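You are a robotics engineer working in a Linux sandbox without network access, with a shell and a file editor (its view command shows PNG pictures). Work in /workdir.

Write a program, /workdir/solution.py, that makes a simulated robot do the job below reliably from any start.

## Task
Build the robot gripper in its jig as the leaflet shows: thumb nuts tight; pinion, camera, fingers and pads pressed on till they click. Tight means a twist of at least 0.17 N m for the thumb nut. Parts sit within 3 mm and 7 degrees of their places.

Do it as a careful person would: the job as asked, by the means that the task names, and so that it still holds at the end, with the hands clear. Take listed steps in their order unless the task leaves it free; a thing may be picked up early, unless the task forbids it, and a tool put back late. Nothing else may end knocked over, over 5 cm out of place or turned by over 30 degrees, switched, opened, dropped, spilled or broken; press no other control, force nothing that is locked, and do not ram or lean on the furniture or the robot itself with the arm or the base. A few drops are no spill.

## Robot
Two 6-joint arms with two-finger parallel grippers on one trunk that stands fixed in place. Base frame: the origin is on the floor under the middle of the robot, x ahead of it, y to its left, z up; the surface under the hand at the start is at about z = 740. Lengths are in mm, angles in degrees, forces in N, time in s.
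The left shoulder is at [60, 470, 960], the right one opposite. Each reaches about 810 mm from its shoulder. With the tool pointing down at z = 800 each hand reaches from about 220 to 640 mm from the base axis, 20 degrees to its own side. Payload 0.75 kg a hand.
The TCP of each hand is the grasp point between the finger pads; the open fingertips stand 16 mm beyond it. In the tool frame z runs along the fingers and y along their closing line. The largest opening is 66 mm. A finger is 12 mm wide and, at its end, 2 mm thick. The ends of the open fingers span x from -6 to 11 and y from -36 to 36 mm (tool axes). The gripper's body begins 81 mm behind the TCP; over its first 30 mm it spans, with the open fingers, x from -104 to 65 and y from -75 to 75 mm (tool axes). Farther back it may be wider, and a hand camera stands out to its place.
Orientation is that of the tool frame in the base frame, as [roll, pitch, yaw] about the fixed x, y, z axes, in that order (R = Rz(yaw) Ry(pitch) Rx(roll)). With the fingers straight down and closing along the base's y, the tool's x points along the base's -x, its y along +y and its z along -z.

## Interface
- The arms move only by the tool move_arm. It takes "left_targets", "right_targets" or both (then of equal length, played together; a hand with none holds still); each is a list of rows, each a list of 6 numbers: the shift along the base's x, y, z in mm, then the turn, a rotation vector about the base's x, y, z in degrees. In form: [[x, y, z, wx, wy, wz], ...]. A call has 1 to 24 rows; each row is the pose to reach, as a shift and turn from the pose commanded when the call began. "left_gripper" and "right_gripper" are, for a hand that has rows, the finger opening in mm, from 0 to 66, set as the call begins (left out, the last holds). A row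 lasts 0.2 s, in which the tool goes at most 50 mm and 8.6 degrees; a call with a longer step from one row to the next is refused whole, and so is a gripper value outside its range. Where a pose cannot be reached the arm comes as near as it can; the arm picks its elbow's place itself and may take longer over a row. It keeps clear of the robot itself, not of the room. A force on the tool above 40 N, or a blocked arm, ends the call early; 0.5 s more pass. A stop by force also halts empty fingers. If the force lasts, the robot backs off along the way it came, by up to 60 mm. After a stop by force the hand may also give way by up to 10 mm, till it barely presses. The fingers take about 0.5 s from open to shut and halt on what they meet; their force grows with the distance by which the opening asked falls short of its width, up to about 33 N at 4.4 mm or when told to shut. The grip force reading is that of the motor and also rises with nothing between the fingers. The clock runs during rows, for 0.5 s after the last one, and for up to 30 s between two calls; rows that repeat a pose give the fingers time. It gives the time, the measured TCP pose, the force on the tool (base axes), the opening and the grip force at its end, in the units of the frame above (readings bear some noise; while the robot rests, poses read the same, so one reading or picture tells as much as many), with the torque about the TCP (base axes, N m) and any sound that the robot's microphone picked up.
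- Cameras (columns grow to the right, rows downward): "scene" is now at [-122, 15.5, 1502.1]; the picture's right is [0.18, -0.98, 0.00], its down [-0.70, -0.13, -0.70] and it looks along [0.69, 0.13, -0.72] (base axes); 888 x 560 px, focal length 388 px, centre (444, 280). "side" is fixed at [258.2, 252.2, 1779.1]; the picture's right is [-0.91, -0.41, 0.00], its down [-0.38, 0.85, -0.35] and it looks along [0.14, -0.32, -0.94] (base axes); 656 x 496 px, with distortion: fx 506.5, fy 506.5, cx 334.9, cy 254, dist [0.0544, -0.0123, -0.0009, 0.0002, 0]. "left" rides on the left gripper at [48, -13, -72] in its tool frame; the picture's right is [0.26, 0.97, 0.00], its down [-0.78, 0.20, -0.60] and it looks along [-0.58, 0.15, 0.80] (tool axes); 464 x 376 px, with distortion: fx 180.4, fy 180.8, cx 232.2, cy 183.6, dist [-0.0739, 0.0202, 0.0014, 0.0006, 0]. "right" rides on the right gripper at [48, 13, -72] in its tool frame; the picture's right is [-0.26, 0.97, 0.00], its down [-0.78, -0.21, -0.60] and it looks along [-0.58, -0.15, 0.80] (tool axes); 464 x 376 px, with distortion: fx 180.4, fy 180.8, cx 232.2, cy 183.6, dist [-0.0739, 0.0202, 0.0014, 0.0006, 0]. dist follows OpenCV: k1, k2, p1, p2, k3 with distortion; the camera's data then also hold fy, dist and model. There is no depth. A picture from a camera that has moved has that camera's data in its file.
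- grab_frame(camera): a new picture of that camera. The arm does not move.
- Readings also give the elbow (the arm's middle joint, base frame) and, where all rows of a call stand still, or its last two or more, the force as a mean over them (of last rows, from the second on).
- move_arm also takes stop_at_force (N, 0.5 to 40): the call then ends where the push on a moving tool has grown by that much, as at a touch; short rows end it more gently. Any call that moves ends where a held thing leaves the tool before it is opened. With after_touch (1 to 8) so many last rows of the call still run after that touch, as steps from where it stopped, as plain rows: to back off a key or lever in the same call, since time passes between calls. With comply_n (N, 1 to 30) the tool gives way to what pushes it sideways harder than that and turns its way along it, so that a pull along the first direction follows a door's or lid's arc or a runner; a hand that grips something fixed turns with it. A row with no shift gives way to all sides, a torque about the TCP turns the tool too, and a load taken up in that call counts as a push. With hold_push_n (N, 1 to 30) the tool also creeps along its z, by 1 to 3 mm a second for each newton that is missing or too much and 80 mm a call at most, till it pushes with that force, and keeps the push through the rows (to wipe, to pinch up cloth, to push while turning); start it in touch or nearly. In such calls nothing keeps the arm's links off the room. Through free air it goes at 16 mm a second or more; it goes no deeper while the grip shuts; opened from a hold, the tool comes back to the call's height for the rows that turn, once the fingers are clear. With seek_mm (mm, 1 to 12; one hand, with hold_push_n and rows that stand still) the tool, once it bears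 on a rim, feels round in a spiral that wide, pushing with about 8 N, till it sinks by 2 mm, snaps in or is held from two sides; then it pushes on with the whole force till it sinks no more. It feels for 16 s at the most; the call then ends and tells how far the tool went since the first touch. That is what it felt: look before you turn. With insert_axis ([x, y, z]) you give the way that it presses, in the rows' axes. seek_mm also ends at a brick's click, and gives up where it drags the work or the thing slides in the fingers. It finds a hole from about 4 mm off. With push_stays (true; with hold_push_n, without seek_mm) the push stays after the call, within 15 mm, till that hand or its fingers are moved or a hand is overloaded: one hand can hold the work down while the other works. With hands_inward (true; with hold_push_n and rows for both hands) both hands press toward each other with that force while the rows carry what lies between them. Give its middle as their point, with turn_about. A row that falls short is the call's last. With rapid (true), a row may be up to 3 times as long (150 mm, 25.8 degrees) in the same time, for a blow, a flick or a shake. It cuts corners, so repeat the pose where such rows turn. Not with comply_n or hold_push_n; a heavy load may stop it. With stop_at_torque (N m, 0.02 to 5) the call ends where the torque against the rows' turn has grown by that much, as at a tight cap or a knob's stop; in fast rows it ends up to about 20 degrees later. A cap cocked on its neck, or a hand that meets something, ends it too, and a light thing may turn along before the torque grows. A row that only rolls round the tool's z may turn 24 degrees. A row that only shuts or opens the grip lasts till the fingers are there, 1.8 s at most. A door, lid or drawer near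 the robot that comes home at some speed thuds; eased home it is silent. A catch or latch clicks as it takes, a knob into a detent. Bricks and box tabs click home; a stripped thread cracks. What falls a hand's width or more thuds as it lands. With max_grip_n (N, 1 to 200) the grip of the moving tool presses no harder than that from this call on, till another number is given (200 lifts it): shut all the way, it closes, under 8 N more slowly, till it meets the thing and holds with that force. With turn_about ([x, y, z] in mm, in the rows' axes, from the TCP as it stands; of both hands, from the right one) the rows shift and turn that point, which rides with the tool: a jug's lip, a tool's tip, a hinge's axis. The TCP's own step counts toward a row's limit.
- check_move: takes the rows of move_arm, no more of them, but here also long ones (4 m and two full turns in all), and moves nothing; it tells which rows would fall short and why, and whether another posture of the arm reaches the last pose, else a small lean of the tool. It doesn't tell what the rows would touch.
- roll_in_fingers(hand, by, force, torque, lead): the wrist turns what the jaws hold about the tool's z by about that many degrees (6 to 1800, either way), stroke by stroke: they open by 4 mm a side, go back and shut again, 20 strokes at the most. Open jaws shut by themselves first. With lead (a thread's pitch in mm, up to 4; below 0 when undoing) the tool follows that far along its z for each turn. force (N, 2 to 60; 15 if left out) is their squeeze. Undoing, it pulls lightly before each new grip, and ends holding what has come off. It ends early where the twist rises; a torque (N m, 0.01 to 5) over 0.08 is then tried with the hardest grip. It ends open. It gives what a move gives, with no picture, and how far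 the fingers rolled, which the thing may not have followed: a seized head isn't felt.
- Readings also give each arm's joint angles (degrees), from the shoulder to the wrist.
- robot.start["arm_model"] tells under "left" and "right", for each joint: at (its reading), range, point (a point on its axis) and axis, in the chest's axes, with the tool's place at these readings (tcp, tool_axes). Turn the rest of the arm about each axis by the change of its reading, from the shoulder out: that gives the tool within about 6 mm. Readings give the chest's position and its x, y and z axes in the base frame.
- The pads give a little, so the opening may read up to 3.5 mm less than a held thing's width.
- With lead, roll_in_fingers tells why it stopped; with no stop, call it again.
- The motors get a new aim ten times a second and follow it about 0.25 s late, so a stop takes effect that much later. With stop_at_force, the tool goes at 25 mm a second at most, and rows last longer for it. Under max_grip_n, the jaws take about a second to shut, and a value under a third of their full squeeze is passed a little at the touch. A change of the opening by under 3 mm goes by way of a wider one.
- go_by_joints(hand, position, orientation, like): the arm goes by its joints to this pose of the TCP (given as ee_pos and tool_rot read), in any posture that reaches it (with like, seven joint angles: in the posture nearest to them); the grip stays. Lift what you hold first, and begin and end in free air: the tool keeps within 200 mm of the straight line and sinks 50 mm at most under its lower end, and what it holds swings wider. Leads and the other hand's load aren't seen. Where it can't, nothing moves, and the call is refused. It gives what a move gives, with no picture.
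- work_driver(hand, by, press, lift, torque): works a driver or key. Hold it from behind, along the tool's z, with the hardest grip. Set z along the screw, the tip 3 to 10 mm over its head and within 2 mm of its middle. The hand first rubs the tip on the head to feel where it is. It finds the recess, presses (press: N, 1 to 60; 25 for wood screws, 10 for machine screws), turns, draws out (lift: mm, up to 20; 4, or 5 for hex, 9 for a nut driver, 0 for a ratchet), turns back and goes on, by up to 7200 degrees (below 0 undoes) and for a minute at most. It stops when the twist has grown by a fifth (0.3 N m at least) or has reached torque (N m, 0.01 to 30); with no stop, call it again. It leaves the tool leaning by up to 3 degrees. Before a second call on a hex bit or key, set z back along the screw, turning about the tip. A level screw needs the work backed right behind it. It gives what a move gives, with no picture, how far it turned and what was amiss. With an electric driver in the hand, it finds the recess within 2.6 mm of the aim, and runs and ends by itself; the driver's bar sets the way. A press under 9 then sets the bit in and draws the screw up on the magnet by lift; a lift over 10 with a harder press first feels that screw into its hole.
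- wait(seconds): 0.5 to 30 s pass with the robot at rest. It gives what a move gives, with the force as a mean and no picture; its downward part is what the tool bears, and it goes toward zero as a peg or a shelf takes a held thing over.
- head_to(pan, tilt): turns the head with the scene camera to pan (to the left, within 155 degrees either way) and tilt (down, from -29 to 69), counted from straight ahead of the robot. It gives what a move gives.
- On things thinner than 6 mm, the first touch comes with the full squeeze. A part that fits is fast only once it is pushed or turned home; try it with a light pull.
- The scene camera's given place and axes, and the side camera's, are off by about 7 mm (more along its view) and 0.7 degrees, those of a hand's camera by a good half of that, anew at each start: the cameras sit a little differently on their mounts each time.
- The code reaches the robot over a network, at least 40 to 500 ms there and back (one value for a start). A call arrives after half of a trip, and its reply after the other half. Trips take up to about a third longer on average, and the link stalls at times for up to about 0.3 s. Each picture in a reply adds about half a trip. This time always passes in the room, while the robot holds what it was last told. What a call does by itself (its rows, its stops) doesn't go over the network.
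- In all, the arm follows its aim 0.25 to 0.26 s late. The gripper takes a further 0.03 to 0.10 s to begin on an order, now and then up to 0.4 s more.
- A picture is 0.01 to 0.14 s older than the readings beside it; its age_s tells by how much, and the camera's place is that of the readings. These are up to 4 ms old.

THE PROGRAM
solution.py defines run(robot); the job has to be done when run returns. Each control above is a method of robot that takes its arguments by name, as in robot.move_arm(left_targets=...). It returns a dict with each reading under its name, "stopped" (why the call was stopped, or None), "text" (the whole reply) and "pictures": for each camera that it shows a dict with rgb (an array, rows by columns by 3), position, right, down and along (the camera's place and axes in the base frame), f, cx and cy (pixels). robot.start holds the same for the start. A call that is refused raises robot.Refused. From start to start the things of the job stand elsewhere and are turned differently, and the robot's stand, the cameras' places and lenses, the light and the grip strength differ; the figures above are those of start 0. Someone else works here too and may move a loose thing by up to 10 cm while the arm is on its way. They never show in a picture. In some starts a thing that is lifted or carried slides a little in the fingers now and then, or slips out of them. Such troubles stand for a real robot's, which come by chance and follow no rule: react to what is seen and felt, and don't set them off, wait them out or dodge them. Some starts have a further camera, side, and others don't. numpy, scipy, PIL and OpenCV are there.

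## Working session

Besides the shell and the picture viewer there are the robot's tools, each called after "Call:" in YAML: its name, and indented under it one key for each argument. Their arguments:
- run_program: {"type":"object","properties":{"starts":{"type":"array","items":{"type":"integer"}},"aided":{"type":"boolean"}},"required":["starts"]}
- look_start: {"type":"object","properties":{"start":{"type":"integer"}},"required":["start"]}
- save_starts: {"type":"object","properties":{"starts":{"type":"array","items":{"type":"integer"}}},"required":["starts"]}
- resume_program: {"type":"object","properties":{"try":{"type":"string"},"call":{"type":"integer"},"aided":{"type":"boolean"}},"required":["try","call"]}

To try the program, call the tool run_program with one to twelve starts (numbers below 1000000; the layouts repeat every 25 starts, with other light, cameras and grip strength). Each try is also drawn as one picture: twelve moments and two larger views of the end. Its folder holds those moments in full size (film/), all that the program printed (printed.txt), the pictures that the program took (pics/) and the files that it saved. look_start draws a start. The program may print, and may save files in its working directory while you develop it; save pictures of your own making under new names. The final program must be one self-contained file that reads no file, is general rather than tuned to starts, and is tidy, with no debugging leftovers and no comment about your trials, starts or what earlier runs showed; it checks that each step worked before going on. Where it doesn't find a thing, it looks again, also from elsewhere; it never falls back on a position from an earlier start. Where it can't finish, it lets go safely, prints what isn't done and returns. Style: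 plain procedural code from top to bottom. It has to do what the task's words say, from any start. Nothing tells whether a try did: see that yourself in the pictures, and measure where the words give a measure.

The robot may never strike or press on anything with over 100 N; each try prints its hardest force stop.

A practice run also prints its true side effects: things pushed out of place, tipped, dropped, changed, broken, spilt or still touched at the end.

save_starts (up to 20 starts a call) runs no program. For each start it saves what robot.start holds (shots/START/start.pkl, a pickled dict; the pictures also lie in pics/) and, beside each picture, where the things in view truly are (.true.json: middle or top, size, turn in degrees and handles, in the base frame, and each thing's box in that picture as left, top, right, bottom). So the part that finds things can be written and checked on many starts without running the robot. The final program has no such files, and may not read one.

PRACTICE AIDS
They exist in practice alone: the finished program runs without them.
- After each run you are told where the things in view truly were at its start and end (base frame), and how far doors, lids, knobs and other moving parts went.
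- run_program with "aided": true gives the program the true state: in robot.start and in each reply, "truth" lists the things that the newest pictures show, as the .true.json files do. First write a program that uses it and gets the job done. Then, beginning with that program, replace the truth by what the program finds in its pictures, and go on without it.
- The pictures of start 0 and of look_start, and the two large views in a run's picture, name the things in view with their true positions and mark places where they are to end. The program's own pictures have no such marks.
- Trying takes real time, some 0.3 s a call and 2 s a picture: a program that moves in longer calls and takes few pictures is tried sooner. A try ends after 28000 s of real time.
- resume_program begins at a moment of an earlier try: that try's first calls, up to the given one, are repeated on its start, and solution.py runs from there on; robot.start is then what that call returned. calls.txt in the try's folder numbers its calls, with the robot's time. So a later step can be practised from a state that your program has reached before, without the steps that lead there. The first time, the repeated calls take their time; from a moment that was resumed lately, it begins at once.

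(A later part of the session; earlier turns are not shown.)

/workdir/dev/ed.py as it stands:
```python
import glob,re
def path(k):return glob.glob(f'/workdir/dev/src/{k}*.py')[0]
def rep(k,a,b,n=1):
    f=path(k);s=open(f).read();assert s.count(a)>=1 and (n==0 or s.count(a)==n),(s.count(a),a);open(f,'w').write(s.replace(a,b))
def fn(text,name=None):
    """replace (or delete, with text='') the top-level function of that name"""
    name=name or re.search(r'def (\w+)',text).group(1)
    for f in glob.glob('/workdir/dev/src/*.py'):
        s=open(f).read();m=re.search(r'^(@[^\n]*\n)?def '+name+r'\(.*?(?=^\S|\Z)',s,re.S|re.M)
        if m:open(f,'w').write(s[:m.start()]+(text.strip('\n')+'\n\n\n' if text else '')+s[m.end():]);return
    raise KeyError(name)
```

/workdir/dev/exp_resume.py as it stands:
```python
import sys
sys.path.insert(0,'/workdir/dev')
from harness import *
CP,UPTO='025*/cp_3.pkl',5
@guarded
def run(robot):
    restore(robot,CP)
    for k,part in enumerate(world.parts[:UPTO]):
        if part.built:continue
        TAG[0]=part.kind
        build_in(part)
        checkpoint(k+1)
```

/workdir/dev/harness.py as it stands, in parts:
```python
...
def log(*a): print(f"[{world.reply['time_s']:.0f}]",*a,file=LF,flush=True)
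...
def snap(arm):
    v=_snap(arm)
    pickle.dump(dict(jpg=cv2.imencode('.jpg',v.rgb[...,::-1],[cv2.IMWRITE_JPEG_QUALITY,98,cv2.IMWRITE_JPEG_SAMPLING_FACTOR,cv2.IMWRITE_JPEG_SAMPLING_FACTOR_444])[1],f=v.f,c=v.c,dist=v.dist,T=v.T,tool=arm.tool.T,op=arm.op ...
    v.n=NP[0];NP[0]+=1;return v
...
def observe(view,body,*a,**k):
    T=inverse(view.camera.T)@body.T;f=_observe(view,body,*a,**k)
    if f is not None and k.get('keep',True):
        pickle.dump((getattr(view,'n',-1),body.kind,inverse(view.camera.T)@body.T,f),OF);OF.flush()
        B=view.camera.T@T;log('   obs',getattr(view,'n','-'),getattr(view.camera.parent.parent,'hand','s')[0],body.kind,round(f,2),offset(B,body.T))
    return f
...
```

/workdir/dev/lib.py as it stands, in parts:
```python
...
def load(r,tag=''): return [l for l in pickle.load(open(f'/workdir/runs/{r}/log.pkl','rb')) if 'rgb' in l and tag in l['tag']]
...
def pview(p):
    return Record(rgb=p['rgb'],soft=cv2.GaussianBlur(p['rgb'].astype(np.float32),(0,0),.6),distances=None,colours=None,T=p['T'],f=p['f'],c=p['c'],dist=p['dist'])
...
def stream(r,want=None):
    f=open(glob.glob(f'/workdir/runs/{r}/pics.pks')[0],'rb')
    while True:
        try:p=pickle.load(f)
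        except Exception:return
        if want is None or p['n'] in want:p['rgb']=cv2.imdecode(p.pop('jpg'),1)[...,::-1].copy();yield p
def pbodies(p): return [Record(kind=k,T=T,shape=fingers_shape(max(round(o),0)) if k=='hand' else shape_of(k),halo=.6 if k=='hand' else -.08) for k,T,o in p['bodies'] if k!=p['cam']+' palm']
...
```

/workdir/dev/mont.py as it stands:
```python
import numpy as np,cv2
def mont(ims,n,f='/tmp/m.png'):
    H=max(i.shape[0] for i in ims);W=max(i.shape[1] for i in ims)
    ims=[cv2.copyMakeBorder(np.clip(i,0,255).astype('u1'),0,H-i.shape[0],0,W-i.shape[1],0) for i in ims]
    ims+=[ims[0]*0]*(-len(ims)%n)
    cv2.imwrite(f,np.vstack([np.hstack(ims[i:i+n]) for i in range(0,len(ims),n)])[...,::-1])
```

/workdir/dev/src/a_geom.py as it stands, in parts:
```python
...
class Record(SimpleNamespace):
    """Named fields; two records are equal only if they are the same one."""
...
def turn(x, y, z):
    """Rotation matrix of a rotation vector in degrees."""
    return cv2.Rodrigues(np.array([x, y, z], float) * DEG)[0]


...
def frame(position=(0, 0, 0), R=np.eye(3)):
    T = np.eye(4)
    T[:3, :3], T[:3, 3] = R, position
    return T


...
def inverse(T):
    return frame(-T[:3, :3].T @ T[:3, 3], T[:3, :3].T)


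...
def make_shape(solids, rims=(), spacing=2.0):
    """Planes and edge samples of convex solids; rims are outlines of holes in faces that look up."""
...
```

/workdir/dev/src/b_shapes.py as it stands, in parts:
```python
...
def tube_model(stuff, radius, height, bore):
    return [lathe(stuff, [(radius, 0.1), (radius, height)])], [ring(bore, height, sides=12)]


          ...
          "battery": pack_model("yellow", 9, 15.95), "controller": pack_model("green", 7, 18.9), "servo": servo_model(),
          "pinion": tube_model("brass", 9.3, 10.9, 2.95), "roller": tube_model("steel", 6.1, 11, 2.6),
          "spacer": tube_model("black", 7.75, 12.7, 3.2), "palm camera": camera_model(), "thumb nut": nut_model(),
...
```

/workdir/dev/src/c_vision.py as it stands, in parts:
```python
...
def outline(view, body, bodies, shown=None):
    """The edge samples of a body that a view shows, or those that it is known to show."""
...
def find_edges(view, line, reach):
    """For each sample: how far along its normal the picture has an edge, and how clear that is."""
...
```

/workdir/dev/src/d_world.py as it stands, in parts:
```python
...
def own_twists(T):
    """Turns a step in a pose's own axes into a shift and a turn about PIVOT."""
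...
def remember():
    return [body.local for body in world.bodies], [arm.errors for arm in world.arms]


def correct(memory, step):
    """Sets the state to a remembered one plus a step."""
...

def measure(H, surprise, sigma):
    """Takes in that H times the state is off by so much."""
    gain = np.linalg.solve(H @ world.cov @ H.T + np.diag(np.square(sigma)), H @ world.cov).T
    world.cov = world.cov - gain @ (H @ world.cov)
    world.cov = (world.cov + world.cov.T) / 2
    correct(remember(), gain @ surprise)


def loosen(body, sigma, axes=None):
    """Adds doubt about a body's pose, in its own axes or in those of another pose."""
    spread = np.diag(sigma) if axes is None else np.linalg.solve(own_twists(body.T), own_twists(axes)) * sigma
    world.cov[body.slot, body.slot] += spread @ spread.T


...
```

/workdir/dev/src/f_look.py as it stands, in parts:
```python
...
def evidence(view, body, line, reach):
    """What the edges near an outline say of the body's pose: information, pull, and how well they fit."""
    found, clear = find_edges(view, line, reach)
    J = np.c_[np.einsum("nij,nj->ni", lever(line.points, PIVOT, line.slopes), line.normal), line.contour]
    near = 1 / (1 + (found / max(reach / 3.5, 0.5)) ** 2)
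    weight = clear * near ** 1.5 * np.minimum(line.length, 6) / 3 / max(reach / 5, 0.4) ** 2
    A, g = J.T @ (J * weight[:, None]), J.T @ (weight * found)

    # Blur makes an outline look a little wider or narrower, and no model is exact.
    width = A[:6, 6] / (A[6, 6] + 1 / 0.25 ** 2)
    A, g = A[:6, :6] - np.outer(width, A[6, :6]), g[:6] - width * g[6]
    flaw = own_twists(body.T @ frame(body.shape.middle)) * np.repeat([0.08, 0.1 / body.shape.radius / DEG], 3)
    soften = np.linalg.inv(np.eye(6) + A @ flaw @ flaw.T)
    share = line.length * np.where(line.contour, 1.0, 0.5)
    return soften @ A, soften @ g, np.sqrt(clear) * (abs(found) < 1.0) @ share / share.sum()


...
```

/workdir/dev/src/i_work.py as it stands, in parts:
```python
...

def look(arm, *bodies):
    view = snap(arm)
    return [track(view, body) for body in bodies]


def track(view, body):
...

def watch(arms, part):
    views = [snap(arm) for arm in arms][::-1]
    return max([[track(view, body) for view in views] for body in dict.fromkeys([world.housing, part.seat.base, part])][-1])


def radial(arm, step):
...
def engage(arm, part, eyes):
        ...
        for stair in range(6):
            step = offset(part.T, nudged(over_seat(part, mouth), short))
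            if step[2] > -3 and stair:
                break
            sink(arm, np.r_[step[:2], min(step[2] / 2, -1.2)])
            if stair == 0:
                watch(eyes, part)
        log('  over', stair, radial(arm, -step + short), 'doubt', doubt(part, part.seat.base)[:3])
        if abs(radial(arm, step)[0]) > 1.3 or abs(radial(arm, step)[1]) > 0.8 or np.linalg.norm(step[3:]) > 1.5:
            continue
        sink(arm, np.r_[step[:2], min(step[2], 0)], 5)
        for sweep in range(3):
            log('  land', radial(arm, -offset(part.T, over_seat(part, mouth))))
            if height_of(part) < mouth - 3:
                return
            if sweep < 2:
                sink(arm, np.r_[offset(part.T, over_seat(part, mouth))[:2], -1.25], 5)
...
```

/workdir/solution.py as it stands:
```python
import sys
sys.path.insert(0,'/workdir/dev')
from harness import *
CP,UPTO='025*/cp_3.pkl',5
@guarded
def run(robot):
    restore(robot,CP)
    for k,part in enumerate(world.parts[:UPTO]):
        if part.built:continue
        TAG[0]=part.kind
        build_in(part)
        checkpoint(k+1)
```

```bash
cd /workdir; ls runs | tail -2; grep -v "   obs" runs/026*/log.txt
```

```text
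025_start2
026_start2
[550] PART deck True 0.67 [517.   169.02 740.  ] 92
[550]  hop left 58 lean 0 False [ -47.   51.   69.    2.   60. -125.]
[562]   pick miss [-0.96  0.4  -0.14  0.3   0.91 -0.41]
[563]   opening 57.6 58
[565]   in hand [ 0.13 -0.45 -0.23 -0.35 -1.03  0.41] 57.6
[573]   put [-0.76 -0.32 -0.19 -0.08  0.09 -0.22]
[577]   left at [-0.04 -0.08 -0.01 -0.06  0.02 -0.36]
[577]  hop right 58 lean 28 True [ 33.  59.  49.  24.  57. 106.]
[600]   pick miss [-0.81 -0.56  1.58 -0.27  0.23 -0.05]
[602]   opening 57.6 58
[604]   in hand [ 0.4   1.4  -1.32  0.35 -0.24  0.18] 57.6
[619]   over 2 [-1.89 -0.97  1.31  0.04  0.18  0.03] doubt [0.38 0.29 0.38]
[622]   over 1 [-2.29  1.94  2.57 -0.39  0.4  -0.13] doubt [0.36 0.22 0.34]
[629]   over 2 [-2.43 -0.85  1.56 -0.12  0.43  0.1 ] doubt [0.42 0.27 0.38]
[633]   over 1 [-3.48  3.58  2.66 -0.4   0.67  0.11] doubt [0.4  0.21 0.35]
[637]   over 1 [-2.85  1.99  1.89 -0.21  0.27 -0.12] doubt [0.42 0.2  0.35]
[645]   over 3 [-1.63 -0.16  1.32 -0.01  0.19  0.17] doubt [0.48 0.31 0.41]
[647]   land [-0.13 -0.94 -4.13  0.13  0.13 -0.01]
[650]   bear 0.5 [-0.52  1.13 -1.36 -0.4  -0.08  0.02] [-11.4, -7.4, 6.4] False
[651]   bear 2 [-1.31  1.31 -1.11 -0.63 -0.    0.12] [1.2, 0.1, 10.8] False
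[654]   bear 5 [-1.52  1.43 -1.   -1.14 -0.04  0.07] [-4.3, -4.7, 15.6] False
[654]   held at [-0.38 -0.72 -0.65 -0.16 -0.05 -0.29]
[659] SEATED deck 0.8 [ 0.99 -0.04  0.99  0.02 -0.14  0.2 ]
[664] CHECKPOINT 4 call 398
[681] PART pinion True 0.77 [555.94 314.91 739.9 ] -1
[681]  hop left 17 lean 0 False [-55.  38.  93.   2.  48. -58.]
[699]   pick miss [-0.25 -0.04 -1.03  0.03  0.23 -0.15]
[701]   opening 15.8 17
[703]   SLID 0.56
[703]   in hand [-1.32 -0.13  0.75 -0.04  3.87  0.17] 15.8
[706]   SLID 0.59
[710]   put [-0.19 -1.45  2.32 -0.1  -0.1   0.05]
[714]   left at [ 0.71 -1.42  0.01 -0.01  0.    0.05]
[714]  hop right 17 lean 20 True [42. 55. 50. -7. 53.  8.]
[730]   pick miss [ 0.28  1.42  1.9  -0.35  0.17  0.32]
[732]   opening 15.8 17
[734]   SLID 0.51
[734]   in hand [-1.17 -1.01  1.24  3.63 -1.5  -0.34] 15.8
[745]   SLID 0.42
[750]   SLID 0.17
[750]   SLID 0.47
[751]   over 2 [-0.96 -1.65  2.75  0.9  -2.51 -0.06] doubt [0.54 0.44 0.48]
[755]   SLID 0.12
[755]   SLID 0.47
[757]   over 2 [-1.87  1.19  1.89 -0.05  1.96 -0.06] doubt [0.5  0.43 0.47]
[760]   SLID 0.06
[760]   SLID 0.42
[763]   over 3 [ 0.62 -0.63  2.87  1.52 -3.27 -0.01] doubt [0.51 0.39 0.43]
[767]   SLID 0.29
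[767]   SLID 0.52
[767]   over 1 [-1.84 -0.2  -6.62 -3.01  5.55 -0.17] doubt [0.49 0.34 0.48]
[772]   SLID 0.43
[772]   SLID 0.4
[775]   over 3 [-3.39 -1.09  2.03  0.67 -2.29 -0.14] doubt [0.55 0.5  0.49]
[778]   SLID 0.09
[778]   SLID 0.47
[778]   over 1 [-0.44  0.17  2.81  0.7  -3.85  0.01] doubt [0.45 0.36 0.4 ]
[783]   SLID 0.18
[783]   SLID 0.47
[785]   over 2 [-2.35  0.17  2.27 -0.66  3.11 -0.06] doubt [0.49 0.4  0.42]
[789]   SLID 0.1
[789]   SLID 0.33
[790]   over 2 [-1.47  0.45  1.94 -1.63  2.53  0.28] doubt [0.5  0.4  0.45]
[794]   SLID 0.18
[794]   SLID 0.6
[797]   over 3 [-1.64 -2.55  2.16  0.69 -0.56  0.12] doubt [0.54 0.44 0.48]
[801]   SLID 0.14
[801]   SLID 0.47
[803]   over 2 [-1.41 -1.22  2.65  0.56  0.35  0.25] doubt [0.47 0.42 0.43]
[807]   SLID 0.16
[807]   SLID 0.26
[809]   over 2 [-1.44  0.16  1.97  0.95 -1.53  0.31] doubt [0.48 0.42 0.42]
[812]   SLID 0.18
[812]   SLID 0.47
[815]   over 3 [-1.85 -0.95  1.65  0.48 -0.89 -0.48] doubt [0.5  0.42 0.44]
[815] Traceback (most recent call last):
  File "/workdir/dev/harness.py", line 30, in run
    try:f(robot)
        ~^^^^^^^
  File "solution.py", line 11, in run
    build_in(part)
    ~~~~~~~~^^^^^^
  File "/workdir/dev/src/i_work.py", line 232, in build_in
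    fit(part, hop)
    ~~~^^^^^^^^^^^
  File "/workdir/dev/src/i_work.py", line 195, in fit
    engage(arm, part, eyes)
    ~~~~~~^^^^^^^^^^^^^^^^^
  File "/workdir/dev/src/i_work.py", line 175, in engage
    raise Trouble(f"the {part.kind} did not find its place")
lib.Trouble: the pinion did not find its place

[815] cpu 17
```

```bash
cd /workdir; grep "obs.*pinion" runs/026*/log.txt | head -50; grep "obs.*servo" runs/026*/log.txt | head
```

```text
[681]    obs 30 s pinion 0.72 [ 1.09 -1.76 -0.12  0.03  0.09 -2.55]
[681]    obs 31 s pinion 0.93 [-0.68  0.56  0.6  -0.12 -0.04  1.19]
[686]    obs 32 l pinion 0.7 [-0.4  -0.38  0.09  0.02  0.03 -0.01]
[689]    obs 33 l pinion 0.71 [ 0.17 -0.12  0.47 -0.    0.1  -0.01]
[703]    obs 34 l pinion 0.63 [ 1.24  0.12 -0.23  0.03 -4.06 -0.01]
[706]    obs 35 l pinion 0.78 [ 0.4   0.09 -2.17  0.57  1.01 -0.  ]
[714]    obs 36 l pinion 0.74 [-1.34  0.14 -0.27  0.04  0.01 -0.  ]
[724]    obs 37 r pinion 0.73 [ 0.91 -1.23 -0.6  -0.05  0.09 -0.01]
[726]    obs 38 r pinion 0.76 [-0.06 -0.01 -0.3  -0.    0.09  0.02]
[734]    obs 39 r pinion 0.79 [ 1.39  1.33 -2.9  -2.93  1.03  0.  ]
[745]    obs 41 r pinion 0.79 [ 0.05 -0.04 -0.08 -0.29  0.12 -0.  ]
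[745]    obs 40 l pinion 0.81 [ 0.71  0.38  2.32  1.9  -1.95 -0.02]
[750]    obs 43 r pinion 0.74 [-0.51 -0.47 -2.81 -1.39  1.34 -0.03]
[750]    obs 42 l pinion 0.77 [ 0.48  0.32  3.52  2.4  -3.52  0.09]
[755]    obs 45 r pinion 0.84 [-0.48 -0.18 -3.82 -1.36  3.65 -0.01]
[755]    obs 44 l pinion 0.78 [-0.02  0.06  3.62  1.43 -1.62  0.07]
[760]    obs 47 r pinion 0.73 [-0.74 -0.34 -2.76 -1.18  1.5   0.03]
[760]    obs 46 l pinion 0.72 [ 1.88  1.06  3.13  2.7  -4.72  0.18]
[767]    obs 49 r pinion 0.78 [-1.08 -0.66 -4.07 -2.36  4.43 -0.12]
[767]    obs 48 l pinion 0.51 [ 0.22  0.04 -5.29 -0.46  1.11  0.01]
[772]    obs 51 r pinion 0.9 [ 0.11 -0.4   4.42  0.25 -1.59 -0.22]
[772]    obs 50 l pinion 0.83 [-1.01 -0.43  4.65  0.7  -0.94  0.1 ]
[778]    obs 53 r pinion 0.72 [-0.3  -0.14 -3.62 -1.99  1.    0.12]
[778]    obs 52 l pinion 0.84 [ 0.95  0.56  3.92  2.75 -4.87  0.16]
[783]    obs 55 r pinion 0.67 [-1.12 -0.38 -4.2  -2.41  5.58  0.01]
[783]    obs 54 l pinion 0.71 [ 0.15  0.12  3.67  2.08 -2.82  0.09]
[789]    obs 57 r pinion 0.88 [-1.27 -0.73 -2.39 -1.78  2.21 -0.01]
[789]    obs 56 l pinion 0.8 [1.11 0.64 2.51 0.21 0.23 0.2 ]
[794]    obs 59 r pinion 0.8 [-1.33 -0.48 -2.71 -1.13  1.96  0.06]
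[794]    obs 58 l pinion 0.72 [ 1.53  0.85  2.97  1.7  -2.51  0.28]
[801]    obs 61 r pinion 0.65 [-1.09 -0.61 -3.22 -0.25  0.97 -0.05]
[801]    obs 60 l pinion 0.74 [ 0.86  0.53  2.85  0.56 -0.49  0.44]
[807]    obs 63 r pinion 0.68 [-1.35 -0.74 -2.67 -0.84  1.56 -0.06]
[807]    obs 62 l pinion 0.78 [ 1.76  1.    2.92  1.97 -3.23  0.61]
[812]    obs 65 r pinion 0.82 [-0.41 -0.55 -4.06 -1.88  2.57 -0.17]
[812]    obs 64 l pinion 0.79 [ 0.16  0.26  3.63  2.31 -3.5  -0.07]
[745]    obs 41 r servo 0.36 [ 0. -0.  0. -0.  0.  0.]
[745]    obs 40 l servo 0.61 [-0.09 -0.03 -0.33  0.07 -0.04 -0.07]
[750]    obs 43 r servo 0.28 [ 0. -0.  0. -0. -0. -0.]
[750]    obs 42 l servo 0.58 [-0.02 -0.   -0.1   0.   -0.03 -0.02]
[755]    obs 45 r servo 0.39 [ 0. -0.  0.  0. -0. -0.]
[755]    obs 44 l servo 0.56 [ 0.   -0.01 -0.01 -0.02 -0.04 -0.01]
[760]    obs 47 r servo 0.45 [ 0.01 -0.07 -0.01  0.02  0.04  0.02]
[760]    obs 46 l servo 0.57 [-0.    0.01 -0.06  0.    0.03  0.01]
[767]    obs 49 r servo 0.6 [-0.02 -0.04  0.03 -0.02  0.08  0.01]
[767]    obs 48 l servo 0.52 [ 0.03  0.01 -0.07 -0.    0.    0.01]
```

```bash
cd /workdir/dev; python v.py 026 pinion 22 37 38 39 40 41 42 43 44; cp /tmp/m.png /tmp/m1.png; RAW=1 python v.py 026 pinion 22 37 38 39 40 41 42 43 44
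```

```text
(no output)
```

View /tmp/m1.png

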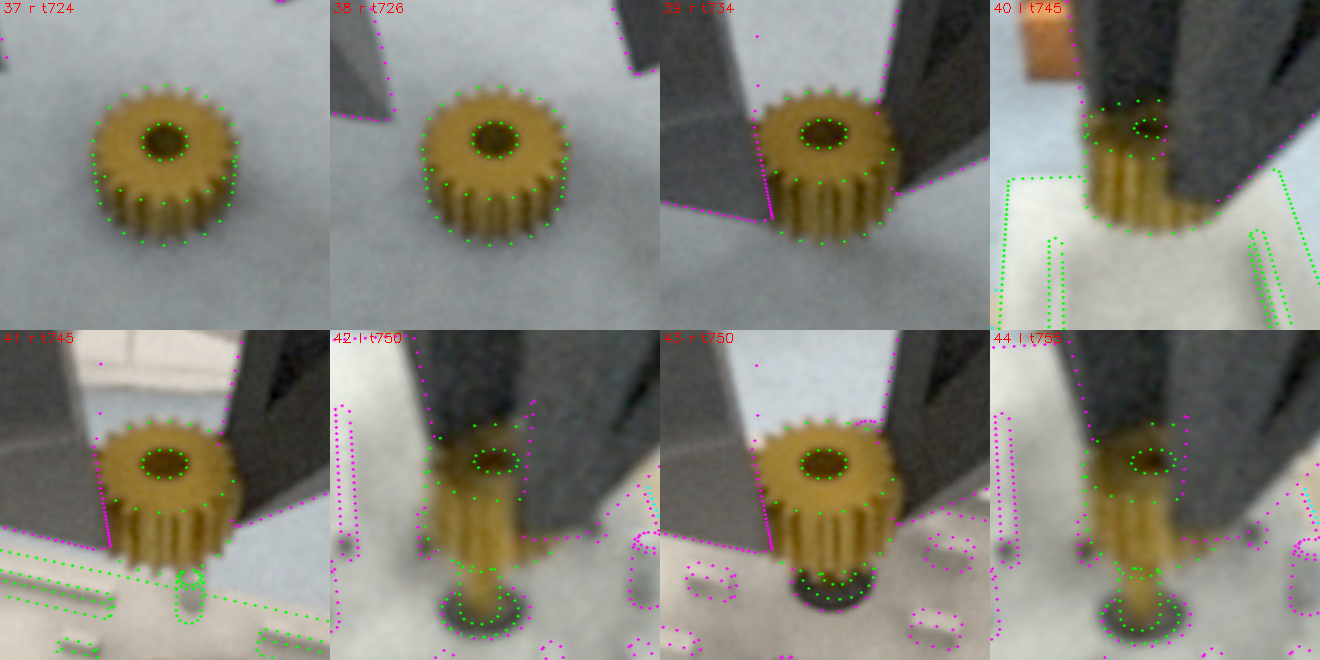

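View /tmp/m.png

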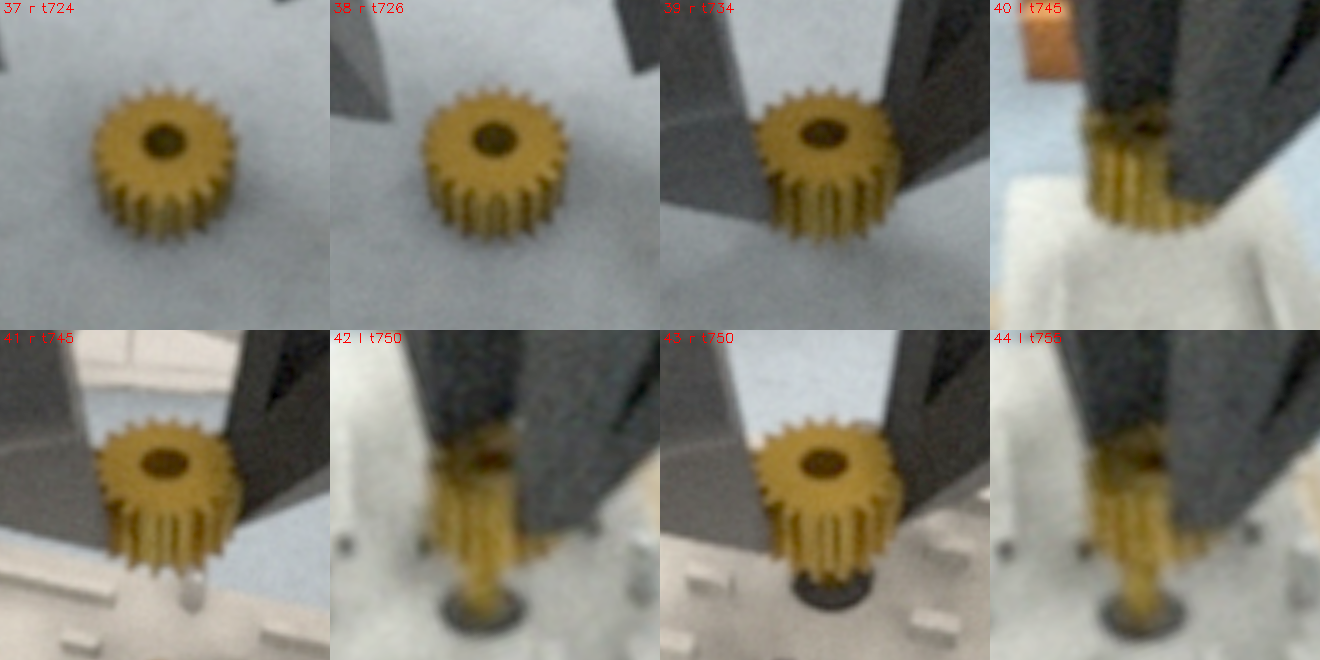

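```bash
cd /workdir/dev; cat > t_rad.py <<'E'
import sys;sys.path.insert(0,'/workdir/dev')
from lib import *
import lib
from scipy.optimize import minimize
P={p['n']:p for p in stream('026*',list(range(30,46)))}
def fitpose(ps,shape,T,free):
    for reach in (5,4,3,3,2,2,2):
        A=np.zeros((6,6));g=np.zeros(6);F=[];M=[]
        for p in ps:
            v=pview(p);b=Record(kind='pinion',shape=shape,T=T,halo=-.08);B=[x for x in pbodies(p) if x.kind!='pinion']+[b]
            l=outline(v,b,B);a,gg,f=evidence(v,b,l,reach);A+=a;g+=gg;F.append(f)
            fo,cl=find_edges(v,l,reach);M.append(np.average(fo[l.contour],weights=cl[l.contour]*l.length[l.contour]+1e-9))
        W=own_twists(T);s=np.linalg.solve(W.T@A@W+np.diag(1/np.square(free)),W.T@g);T=T@frame(s[:3],turn(*s[3:]))
    return T,np.array(F),np.array(M)
for r,h in ((9.3,10.9),(9.0,10.9),(8.8,10.9),(8.6,10.9),(8.8,10.4)):
    sh=make_shape(*tube_model('brass',r,h,2.95));print(r,h)
    for ns in ([32],[33],[37],[38],[39],[41],[40,41],[42,43],[44,45]):
        T0=[b for b in pbodies(P[ns[0]]) if b.kind=='pinion'][0].T
        T,F,M=fitpose([P[n] for n in ns],sh,T0,[3,3,3,3,3,1e-3] if ns[0]>38 else [3,3,1e-2,1e-2,1e-2,1e-3])
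        tl=P[ns[-1]]['tool'];L=inverse(tl)@T
        print('  ',ns,L[:3,3],L[:3,2]/DEG,F,M)
E
python t_rad.py
```

```text
9.3 10.9
   [32] [ 3.16 -2.58 50.19] [  0.11   0.35 -57.29] [0.71] [0.03]
   [33] [ 2.38 -0.42 34.96] [  0.12  -0.13 -57.3 ] [0.78] [-0.01]
   [37] [17.53 -3.35 51.43] [-20.06   0.08 -53.67] [0.7] [-0.47]
   [38] [13.37  1.95 36.93] [-20.08   0.04 -53.66] [0.73] [-0.35]
   [39] [ 3.54 -1.16 22.8 ] [-23.59   3.49 -52.1 ] [0.92] [-0.19]
   [41] [ 3.73 -0.97 22.59] [-23.65   2.99 -52.1 ] [0.81] [-0.19]
   [40, 41] [ 5.18  0.11 19.96] [-24.41   0.24 -51.84] [0.71 0.64] [ 0.1  -0.68]
   [42, 43] [ 4.37 -1.05 19.93] [-22.47   3.69 -52.58] [0.72 0.53] [ 0.21 -0.56]
   [44, 45] [ 3.88 -0.66 20.08] [-21.27   1.37 -53.19] [0.66 0.52] [ 0.02 -0.3 ]
9.0 10.9
   [32] [ 3.04 -2.55 50.19] [  0.11   0.35 -57.29] [0.73] [0.37]
   [33] [ 2.45 -0.24 34.96] [  0.12  -0.13 -57.3 ] [0.71] [0.49]
   [37] [17.67 -3.32 51.38] [-20.06   0.08 -53.67] [0.82] [-0.01]
   [38] [13.43  1.92 36.91] [-20.08   0.04 -53.66] [0.82] [0.1]
   [39] [ 4.11 -1.03 21.44] [-22.94   3.97 -52.35] [0.92] [-0.21]
   [41] [ 4.03 -1.14 21.78] [-22.79   3.77 -52.43] [0.95] [-0.18]
   [40, 41] [ 4.88 -0.24 20.22] [-23.24   1.45 -52.35] [0.65 0.84] [ 0.19 -0.31]
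   [42, 43] [ 4.62 -1.07 20.06] [-22.59   4.42 -52.47] [0.58 0.77] [ 0.45 -0.18]
   [44, 45] [ 4.11 -1.32 20.41] [-21.84   4.79 -52.75] [0.55 0.71] [ 0.18 -0.27]
8.8 10.9
   [32] [ 2.84 -2.63 50.19] [  0.11   0.35 -57.29] [0.67] [0.47]
   [33] [ 2.67 -0.13 34.96] [  0.12  -0.13 -57.3 ] [0.62] [0.77]
   [37] [17.74 -3.21 51.35] [-20.06   0.08 -53.67] [0.77] [0.31]
   [38] [13.52  1.93 36.87] [-20.08   0.04 -53.66] [0.79] [0.46]
   [39] [ 4.49 -0.82 20.56] [-22.45   3.8  -52.58] [0.87] [-0.23]
   [41] [ 4.62 -0.81 20.45] [-22.51   3.79 -52.55] [0.87] [-0.22]
   [40, 41] [ 4.8  -0.36 20.32] [-22.84   2.21 -52.5 ] [0.65 0.82] [0.19 0.01]
   [42, 43] [ 4.57 -1.11 20.2 ] [-22.04   4.99 -52.65] [0.53 0.79] [0.55 0.07]
   [44, 45] [ 4.02 -1.84 20.48] [-21.15   6.63 -52.84] [0.55 0.62] [ 0.31 -0.08]
8.6 10.9
   [32] [ 2.72 -2.65 50.19] [  0.11   0.35 -57.29] [0.54] [0.75]
   [33] [ 2.67 -0.15 34.96] [  0.12  -0.13 -57.3 ] [0.44] [1.1]
   [37] [17.81 -3.02 51.33] [-20.06   0.08 -53.67] [0.74] [0.59]
   [38] [13.56  2.05 36.86] [-20.08   0.04 -53.66] [0.65] [0.69]
   [39] [ 5.02 -0.5  19.41] [-22.2    3.47 -52.7 ] [0.8] [-0.13]
   [41] [ 5.26 -0.46 19.1 ] [-22.4    3.62 -52.61] [0.83] [-0.12]
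   [40, 41] [ 4.39 -0.37 20.7 ] [-21.31   1.85 -53.15] [0.71 0.85] [-0.08 -0.01]
   [42, 43] [ 4.4  -1.03 20.36] [-21.3    4.4  -53.01] [0.57 0.78] [0.43 0.39]
   [44, 45] [ 3.96 -1.83 20.6 ] [-20.47   6.63 -53.1 ] [0.52 0.64] [0.33 0.22]
8.8 10.4
   [32] [ 2.66 -2.6  50.19] [  0.11   0.35 -57.29] [0.64] [0.58]
   [33] [ 2.56 -0.09 34.96] [  0.12  -0.13 -57.3 ] [0.49] [0.93]
   [37] [17.63 -3.13 51.39] [-20.06   0.08 -53.67] [0.74] [0.5]
   [38] [13.42  1.85 36.91] [-20.08   0.04 -53.66] [0.62] [0.68]
   [39] [ 5.2  -0.29 18.52] [-23.46   3.03 -52.19] [0.81] [-0.12]
   [41] [ 4.98 -0.57 18.98] [-23.01   3.87 -52.33] [0.85] [-0.14]
   [40, 41] [ 4.49 -0.47 20.17] [-22.82   2.12 -52.51] [0.51 0.84] [0.04 0.41]
   [42, 43] [ 4.6  -0.81 19.58] [-22.56   4.13 -52.5 ] [0.54 0.84] [0.61 0.36]
   [44, 45] [ 4.06 -1.57 20.2 ] [-22.22   6.15 -52.45] [0.54 0.73] [0.37 0.3 ]
```

```bash
cd /workdir/dev; python - <<'E'
from ed import *
rep('b','"brass", 9.3, 10.9','"brass", 9.0, 10.9')
rep('f','''    flaw = own_twists(body.T @ frame(body.shape.middle)) * np.repeat([0.08, 0.1 / body.shape.radius / DEG], 3)
''','''    middle = body.T @ frame(body.shape.middle)
    flaw = np.c_[own_twists(middle) * np.repeat([0.08, 0.2 / body.shape.radius / DEG], 3),
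                 np.r_[middle[:3, 3] - view.T[:3, 3], 0, 0, 0] * 0.15 / body.shape.radius]
''')
fn('''
def look(arm, *bodies):
    view = snap(arm)
    return [track([view], body) for body in bodies]
''')
fn('''
def track(views, body):
    """Observes a body in some pictures and gives its mean fit; one that is held may have slid in the fingers."""
    before = save_state()
    fit = mean_fit(views, body)
    if fit < 0.85 and any(body is arm.held for arm in world.arms):
        steady = save_state()
        load_state(before)
        loosen(body, [3, 0.3, 3, 1, 5, 1], body.parent.T @ frame(TIP))
        slid = mean_fit(views, body)
        if slid > max(fit + 0.1, 0.5):
            log('  SLID', round(fit, 2), round(slid, 2))
            return slid
        load_state(steady)
    return fit


def mean_fit(views, body):
    return np.mean([fit for fit in [observe(view, body) for view in views] if fit is not None] or 0)
''')
fn('''
def watch(arms, part):
    views = [snap(arm) for arm in arms][::-1]
    return [track(views, body) for body in dict.fromkeys([world.housing, part.seat.base, part])][-1]
''')
rep('d','''def measure(''','''def save_state():
    return remember(), world.cov.copy()


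def load_state(state):
    world.cov = state[1].copy()
    correct(state[0], np.zeros(len(world.cov)))


def measure(''')
rep('i','np.linalg.norm(step[3:]) > 1.5:','np.linalg.norm(step[3:]) > max(1.5, 45 / part.shape.radius):')
E
sed -i "s/^CP,UPTO=.*/CP,UPTO='026*\/cp_4.pkl',7/" exp_resume.py; cp exp_resume.py ../solution.py
```

```text
(no output)
```

Call:
resume_program:
  try: "026_start2"
  call: 398
  aided: true

```text
start 2: the program ran to its end; ended at 1224 s after 293 calls; force stops 3, the hardest at 40 N; side effects: none; picture: runs/027_start2/film.png
truly, at the start (base frame, mm): servo motor middle [414.0, 158.0, 767.0], turned -106.0 degrees; motor controller middle [397.0, 218.0, 760.0], turned -85.0 degrees; battery pack middle [346.0, 275.0, 760.0], turned -74.0 degrees; guide deck middle [522.0, 162.0, 751.0], turned -87.0 degrees; slotted cover middle [660.0, 248.0, 748.0], turned -108.0 degrees; orange rack bar middle [316.0, -204.0, 757.0], turned -62.0 degrees; steel roller middle [417.0, -122.0, 745.0], turned -59.0 degrees; cover spacer middle [634.0, -319.0, 746.0], turned -77.0 degrees; blue rack bar middle [453.0, -366.0, 757.0], turned -111.0 degrees; steel roller middle [453.0, -212.0, 745.0], turned -79.0 degrees; cover spacer middle [510.0, -418.0, 746.0], turned -115.0 degrees; brass pinion middle [562.0, 316.0, 745.0], turned -110.0 degrees; thumb nut middle [667.0, -127.0, 751.0], turned -58.0 degrees; thumb nut middle [557.0, -254.0, 751.0], turned -67.0 degrees; palm camera middle [619.0, -220.0, 749.0], turned -106.0 degrees; orange finger middle [579.0, -385.0, 770.0], turned -92.0 degrees
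truly, at the end (base frame, mm): servo motor middle [556.0, -54.0, 779.0], turned -90.0 degrees; motor controller middle [556.0, -98.0, 772.0], turned -89.0 degrees; battery pack middle [555.0, -15.0, 772.0], turned 90.0 degrees; guide deck middle [555.0, -64.0, 795.0], turned -90.0 degrees; slotted cover middle [660.0, 248.0, 748.0], turned -108.0 degrees; orange rack bar middle [551.0, -49.0, 813.0], turned 90.0 degrees; steel roller middle [417.0, -122.0, 745.0], turned -59.0 degrees; cover spacer middle [634.0, -319.0, 746.0], turned -77.0 degrees; blue rack bar middle [453.0, -366.0, 757.0], turned -111.0 degrees; steel roller middle [453.0, -212.0, 745.0], turned -79.0 degrees; cover spacer middle [510.0, -418.0, 746.0], turned -115.0 degrees; brass pinion middle [556.0, -64.0, 802.0], turned -138.0 degrees; thumb nut middle [667.0, -127.0, 751.0], turned -58.0 degrees; thumb nut middle [557.0, -254.0, 751.0], turned -67.0 degrees; palm camera middle [619.0, -220.0, 749.0], turned -106.0 degrees; orange finger middle [579.0, -385.0, 770.0], turned -92.0 degrees
```

```bash
cd /workdir; ls runs | tail -1; head -3 runs/026*/calls.txt; grep -v "   obs" runs/027*/log.txt
```

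```text
027_start2
1 1.0 s go_by_joints
2 1.1 s grab_frame
3 4.6 s move_arm
[681] PART pinion True 0.79 [555.8  314.74 739.9 ] -1
[681]  hop left 17 lean 0 False [-55.  38.  93.   2.  48. -58.]
[700]   pick miss [ 1.14 -0.42 -0.71 -0.18 -0.09 -0.2 ]
[701]   opening 15.8 17
[704]   in hand [-1.25 -0.13 -0.27 -0.2   0.2  -0.08] 15.8
[710]   put [ 0.1  -0.5   0.45 -0.05 -0.01  0.09]
[715]   left at [ 0.41 -0.74 -0.   -0.   -0.02  0.05]
[715]  hop right 17 lean 20 True [42. 55. 50. -7. 53.  8.]
[734]   pick miss [-0.38 -0.02 -0.14 -0.08  0.23 -0.06]
[735]   opening 15.8 17
[737]   SLID 0.54 0.66
[737]   in hand [ 0.22  0.42  1.44  2.06 -1.22 -0.02] 15.8
[756]   over 3 [-0.28 -0.32  0.82 -0.57  0.37 -0.17] doubt [0.35 0.3  0.34]
[757]   land [-1.51  0.85 -5.68 -0.63  0.32 -0.22]
[757] SOUND heard: snap
[759]   bear 0.5 [ 0.83 -0.33  0.2   0.49 -0.08  0.23] [4.0, 3.3, 6.1] False
[760]   bear 2 [ 0.42 -0.11  0.31  0.43 -0.    0.24] [0.6, 1.0, 9.5] False
[762]   bear 5 [0.27 0.24 0.72 0.48 0.09 0.19] [-1.7, 0.2, 15.0] False
[764]   bear 10 [ 1.01  0.06  4.76  0.64 -0.32  0.42] [-8.9, -8.0, 23.4] False
[764] SOUND stopped in row 8 (right hand): the force on the tool passed its limit at 40 N (the readings are from after the stop); the commanded pose is now the measured one
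[766] SHORT [42.25 52.8  56.   -9.4  47.28  9.73] [42.25 57.47 57.46 -9.24 48.7  10.13] [42.37 52.89 55.67 -9.69 47.78 10.24]
[766]   bear 15 [ 1.22 -0.38  4.17  0.85 -0.41  0.74] [-6.5, -6.6, 0.6] False
[766] SOUND stopped in row 19 (right hand): the force on the tool passed its limit at 40 N (the readings are from after the stop); the commanded pose is now the measured one
[770] SHORT [42.37 52.89 55.67 -9.69 47.78 10.24] [42.37 59.29 57.65 -9.41 49.73 10.72] [ 42.48  52.99  55.49 -10.18  47.89  11.32]
[770]   bear 20 [ 0.87 -0.17  4.2   0.86 -0.32  1.49] [-6.8, -6.6, -0.2] False
[770] SOUND stopped in row 16 (right hand): the force on the tool passed its limit at 40 N (the readings are from after the stop); the commanded pose is now the measured one
[774] SHORT [ 42.48  52.99  55.49 -10.18  47.89  11.32] [42.48 61.47 58.09 -9.76 50.51 11.91] [ 42.5   52.87  55.78 -10.28  47.58  11.72]
[774]   bear 26 [ 0.85 -0.17  4.22  0.69 -0.22  1.78] [-7.6, -6.6, 0.7] False
[774]   SLID 0.44 0.61
[774]   held at [ 0.33 -0.97  0.56  2.44 -0.45  1.89]
[780] SEATED pinion 0.63 [-0.5   0.19 -0.71 -0.03  0.81  0.  ]
[786] CHECKPOINT 5 call 468
[802] PART blue rack True 0.76 [ 431.48 -389.56  740.  ] -111
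[802]  hop right 10 lean 20 True [ 32.  54.  50.  16.  64. 109.]
[842]   pick miss [ -3.3   -2.15 -19.78   1.8   -0.9    0.54]
[844]   opening 0.0 10
[846] TROUBLE the blue rack was not gripped
[860]  hop right 10 lean 20 True [ 32.  54.  50.  16.  64. 109.]
[905]   pick miss [ -2.22  -2.   -19.68   1.68  -1.     0.26]
[907]   opening 0.0 10
[908] TROUBLE the blue rack was not gripped
[923]  hop right 10 lean 20 True [ 32.  54.  50.  16.  64. 110.]
[968]   pick miss [ -2.85  -0.8  -19.58   1.77  -0.82   0.65]
[969]   opening 0.0 10
[971] TROUBLE the blue rack was not gripped
[985]  hop right 10 lean 20 True [ 32.  54.  50.  16.  64. 110.]
[1030]   pick miss [ -2.6   -1.97 -20.03   1.59  -0.89   0.3 ]
[1032]   opening 0.0 10
[1034] TROUBLE the blue rack was not gripped
[1043]  hop right 10 lean 20 True [ 32.  54.  50.  16.  64. 110.]
[1086]   pick miss [ -2.27  -2.19 -18.32   1.67  -0.81   0.2 ]
[1088]   opening 0.0 10
[1089] TROUBLE the blue rack was not gripped
[1104] CHECKPOINT 6 call 625
[1119] PART orange rack True 0.59 [ 317.32 -230.83  740.  ] -62
[1119]  hop right 10 lean 32 True [  51.   59.   45.  -31.   55. -124.]
[1119] SOUND right hand out of reach, approached as far as the arm can: row 2 (row 2: joint 6 at its end (1 is at the shoulder); short by 8.0 mm and 1.0 degrees)
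[1125] SHORT [ 19.31  14.16 138.76  71.75  40.04 171.7 ] [ 19.31   9.91 137.9   68.95  41.22 170.83] [  18.72   13.62  137.61 -110.72  -41.94   -7.69]
[1131] SOUND right hand out of reach, approached as far as the arm can: row 6 (row 6: joint 4 at its end (1 is at the shoulder); short by 2.0 mm and 4.0 degrees)
[1134] SHORT [  18.72   13.62  137.61 -110.72  -41.94   -7.69] [ 19.48   9.91 138.74  69.05  41.22 171.17] [  17.24   13.82  137.99 -175.38  -26.98  -83.77]
[1134] TROUBLE the right arm was stopped on its way
[1156]  hop right 10 lean 32 True [  51.   59.   45.  -31.   55. -124.]
[1171]   pick miss [ 1.55  1.23 -0.95  0.45 -0.46 -0.3 ]
[1173]   opening 8.6 10
[1175]   in hand [-1.72 -1.34  0.63  0.03  0.31 -0.07] 8.6
[1197]   over 2 [-1.44  0.21  1.71 -0.1  -1.62 -0.29] doubt [0.39 0.32 0.3 ]
[1201]   over 1 [-1.67  1.27  1.53 -0.44  1.58  0.2 ] doubt [0.33 0.25 0.23]
[1207]   over 2 [-1.14 -0.11  2.86  0.04 -0.43 -0.39] doubt [0.38 0.31 0.28]
[1209]   land [-0.63  1.02 -5.66 -0.28 -0.68 -0.3 ]
[1210]   bear 0.5 [-1.59 -0.14 -4.61  0.16  1.57  0.05] [7.4, 10.8, 8.3] False
[1212]   bear 2 [-2.65  0.35 -0.18  0.24  2.   -0.04] [-7.2, -9.2, 8.2] False
[1212]   held at [-0.34 -3.21 -0.27  1.06  0.82 -0.42]
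[1217] SEATED orange rack 0.77 [ 0.1  -0.19 -1.06 -0.7  -0.27 -0.44]
[1224] CHECKPOINT 7 call 691
[1224] cpu 17
```

```bash
cd /workdir; ls -l --time-style=full-iso runs/027*/ | cut -c25-; stat -c '%w' runs/027*/log.txt solution.py; stat -c '%y' solution.py; cd dev; python - <<'E'
from lib import *
M=pickle.load(open(glob.glob('/workdir/runs/027*/moves.pkl')[0],'rb'))
for m in M:
    if 803<m['t']<830 or 1104<m['t']<1160:print(m['h'][0],round(m['t']),m['aim'],m['q'],m['q']-m['aim'],m['reply']['right_force'])
s=pickle.load(open(glob.glob('/workdir/shots/*/start.pkl')[0],'rb'))
print(s['arm_model']['right'])
E
```

```text
   14852 1970-01-01 00:00:00.000000000 +0000 calls.txt
  718404 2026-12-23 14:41:54.796753702 +0000 cp_5.pkl
  832713 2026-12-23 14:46:02.105043116 +0000 cp_6.pkl
  714489 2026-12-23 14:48:30.951499948 +0000 cp_7.pkl
    4096 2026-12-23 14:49:32.280733157 +0000 film
 1319098 1970-01-01 00:00:00.000000000 +0000 film.png
   13379 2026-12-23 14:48:30.956735911 +0000 log.txt
  503989 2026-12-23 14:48:30.956735911 +0000 moves.pkl
   38857 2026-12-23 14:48:23.856736230 +0000 obs.pks
    4096 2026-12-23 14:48:23.684806252 +0000 pics
 6215211 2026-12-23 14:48:23.700736237 +0000 pics.pks
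       0 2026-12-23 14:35:20.393294835 +0000 printed.txt
     292 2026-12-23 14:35:20.070946126 +0000 solution.py
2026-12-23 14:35:20.844771394 +0000
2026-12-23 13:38:49.657573173 +0000
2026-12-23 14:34:59.824350563 +0000
r 806 [  2.41  15.93 122.29  28.98  33.81  82.51] [  4.09  15.98 120.2   23.2   36.53  89.81] [ 1.68  0.05 -2.09 -5.78  2.73  7.29] [8.4, 0.9, -4.9]
r 808 [  2.39  20.06 122.73  31.27  31.5   79.07] [  4.09  18.48 121.24  25.28  33.51  87.09] [ 1.7  -1.58 -1.49 -5.99  2.01  8.02] [1.5, -0.1, 5.2]
r 810 [  2.46  22.32 122.92  33.26  29.4   76.62] [  3.91  20.73 121.52  26.79  31.3   84.82] [ 1.46 -1.58 -1.4  -6.47  1.9   8.2 ] [0.4, 0.6, 4.5]
r 813 [  2.56  22.33 122.82  33.12  29.52  76.76] [  4.02  20.51 121.46  26.51  31.64  85.12] [ 1.46 -1.82 -1.36 -6.6   2.12  8.36] [1.9, -0.7, 4.0]
r 815 [  2.56  22.33 122.82  33.12  29.52  76.76] [  3.84  20.71 121.39  27.    31.56  84.42] [ 1.27 -1.62 -1.43 -6.12  2.04  7.66] [0.5, -0.9, 4.8]
r 818 [  2.56  22.33 122.82  33.12  29.52  76.76] [  4.17  20.69 121.55  27.    31.3   84.91] [ 1.61 -1.64 -1.27 -6.12  1.78  8.15] [1.5, 0.8, 4.3]
r 820 [  2.56  22.33 122.82  33.12  29.52  76.76] [  4.06  20.75 121.01  26.21  31.9   85.44] [ 1.5  -1.58 -1.81 -6.91  2.38  8.68] [1.2, -0.3, 4.3]
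r 822 [  2.56  22.33 122.82  33.12  29.52  76.76] [  3.93  20.53 121.6   27.19  31.54  84.48] [ 1.36 -1.8  -1.22 -5.94  2.02  7.73] [1.7, -0.2, 3.5]
r 824 [  2.56  22.33 122.82  33.12  29.52  76.76] [  3.9   20.79 121.18  26.69  31.78  84.69] [ 1.33 -1.55 -1.64 -6.43  2.26  7.94] [1.4, 0.6, 4.6]
r 827 [  2.56  22.33 122.82  33.12  29.52  76.76] [  3.87  20.77 121.59  27.21  31.51  84.12] [ 1.31 -1.56 -1.23 -5.92  1.99  7.37] [-1.7, -0.9, 2.3]
r 829 [  2.56  22.33 122.82  33.12  29.52  76.76] [  4.02  20.81 121.32  26.8   31.49  84.64] [ 1.46 -1.52 -1.5  -6.32  1.97  7.88] [1.3, -0.1, 4.1]
r 1106 [ 41.16  20.53 121.37 -64.45  47.96  81.25] [ 41.25  20.4  121.73 -64.99  47.99  80.91] [ 0.09 -0.14  0.36 -0.54  0.03 -0.34] [0.1, -0.3, -8.2]
r 1110 [ 51.5   25.96 108.38 -14.22  55.14 142.24] [ 51.6   26.04 105.24 -14.68  59.62 142.02] [ 0.11  0.08 -3.13 -0.46  4.48 -0.21] [1.0, 1.5, 3.5]
r 1112 [ 51.75  22.13 103.98 -14.42  62.59 141.3 ] [ 52.06  23.88 101.39 -15.21  66.68 141.63] [ 0.31  1.76 -2.6  -0.79  4.09  0.34] [0.5, 0.6, -6.0]
r 1119 [ 19.61  16.14 140.98  78.23  36.99 165.8 ] [ 18.99  14.3  138.74  71.58  39.93 171.6 ] [-0.62 -1.83 -2.25 -6.65  2.94  5.8 ] [-0.4, -1.4, 3.8]
r 1125 [ 18.69  13.42 137.67  69.37  42.4  171.79] [  18.72   13.62  137.61 -110.72  -41.94   -7.69] [   0.03    0.2    -0.06 -180.09  -84.34 -179.48] [1.3, 1.2, 2.0]
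r 1134 [  17.22   13.67  137.85 -175.34  -27.24  -83.79] [  17.24   13.82  137.99 -175.38  -26.98  -83.77] [ 0.03  0.15  0.14 -0.05  0.26  0.03] [-1.3, 0.5, 2.3]
r 1141 [  17.24    7.47  136.8     3.4    26.53 -171.17] [  17.24    9.09  137.03    2.92   26.41 -171.08] [ 0.    1.62  0.23 -0.48 -0.12  0.09] [0.3, 0.8, -7.7]
r 1146 [ 56.57  19.05 121.84 -27.15  33.52  -5.5 ] [ 56.52  19.25 122.23 -27.41  33.46  -5.4 ] [-0.05  0.2   0.39 -0.26 -0.06  0.1 ] [-2.0, -2.6, 2.1]
r 1148 [ 56.59  13.95 120.62 -25.3   37.7   -8.38] [ 56.77  15.55 121.21 -25.38  37.61  -8.17] [ 0.18  1.6   0.59 -0.08 -0.09  0.22] [1.2, 1.8, -6.7]
r 1156 [ 45.18  39.76  87.38  -3.34  80.12 129.12] [ 45.33  40.01  87.24  -3.39  80.52 129.33] [ 0.15  0.26 -0.14 -0.05  0.4   0.21] [0.2, 0.6, 3.3]
r 1158 [ 45.42  35.23  86.31  -3.34  84.1  129.24] [ 45.49  36.89  87.28  -3.33  83.47 129.2 ] [ 0.07  1.66  0.97  0.02 -0.63 -0.05] [1.9, 1.3, -6.3]
{'at': [40.44, 6.52, 0.0, 87.44, 0.0, 86.83, 40.14], 'range': [[-175.0, 175.0], [-104.0, 70.0], [0.0, 0.0], [2.0, 178.0], [-175.0, 175.0], [-105.0, 126.0], [-175.0, 175.0]], 'point': [[60.0, -470.0, -48.0], [60.0, -470.0, 0.0], [60.0, -470.0, 0.0], [131.0, -409.5, 291.3], [282.8, -280.1, 277.5], [358.8, -215.4, 270.6], [357.7, -216.3, 165.8]], 'axis': [[0.0, 0.0, 1.0], [-0.6486, 0.7611, 0.0], [0.0, 0.0, 0.0], [-0.6486, 0.7611, 0.0], [0.7593, 0.6471, -0.0691], [-0.6486, 0.7611, 0.0], [-0.0105, -0.009, -0.9999]], 'slides': [False, False, False, False, False, False, False], 'tcp': [356.7, -217.2, 70.8], 'tool_axes': [[-0.9999, -0.0044, 0.0098], [-0.0045, 1.0, -0.009], [-0.0097, -0.009, -0.9999]]}
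```

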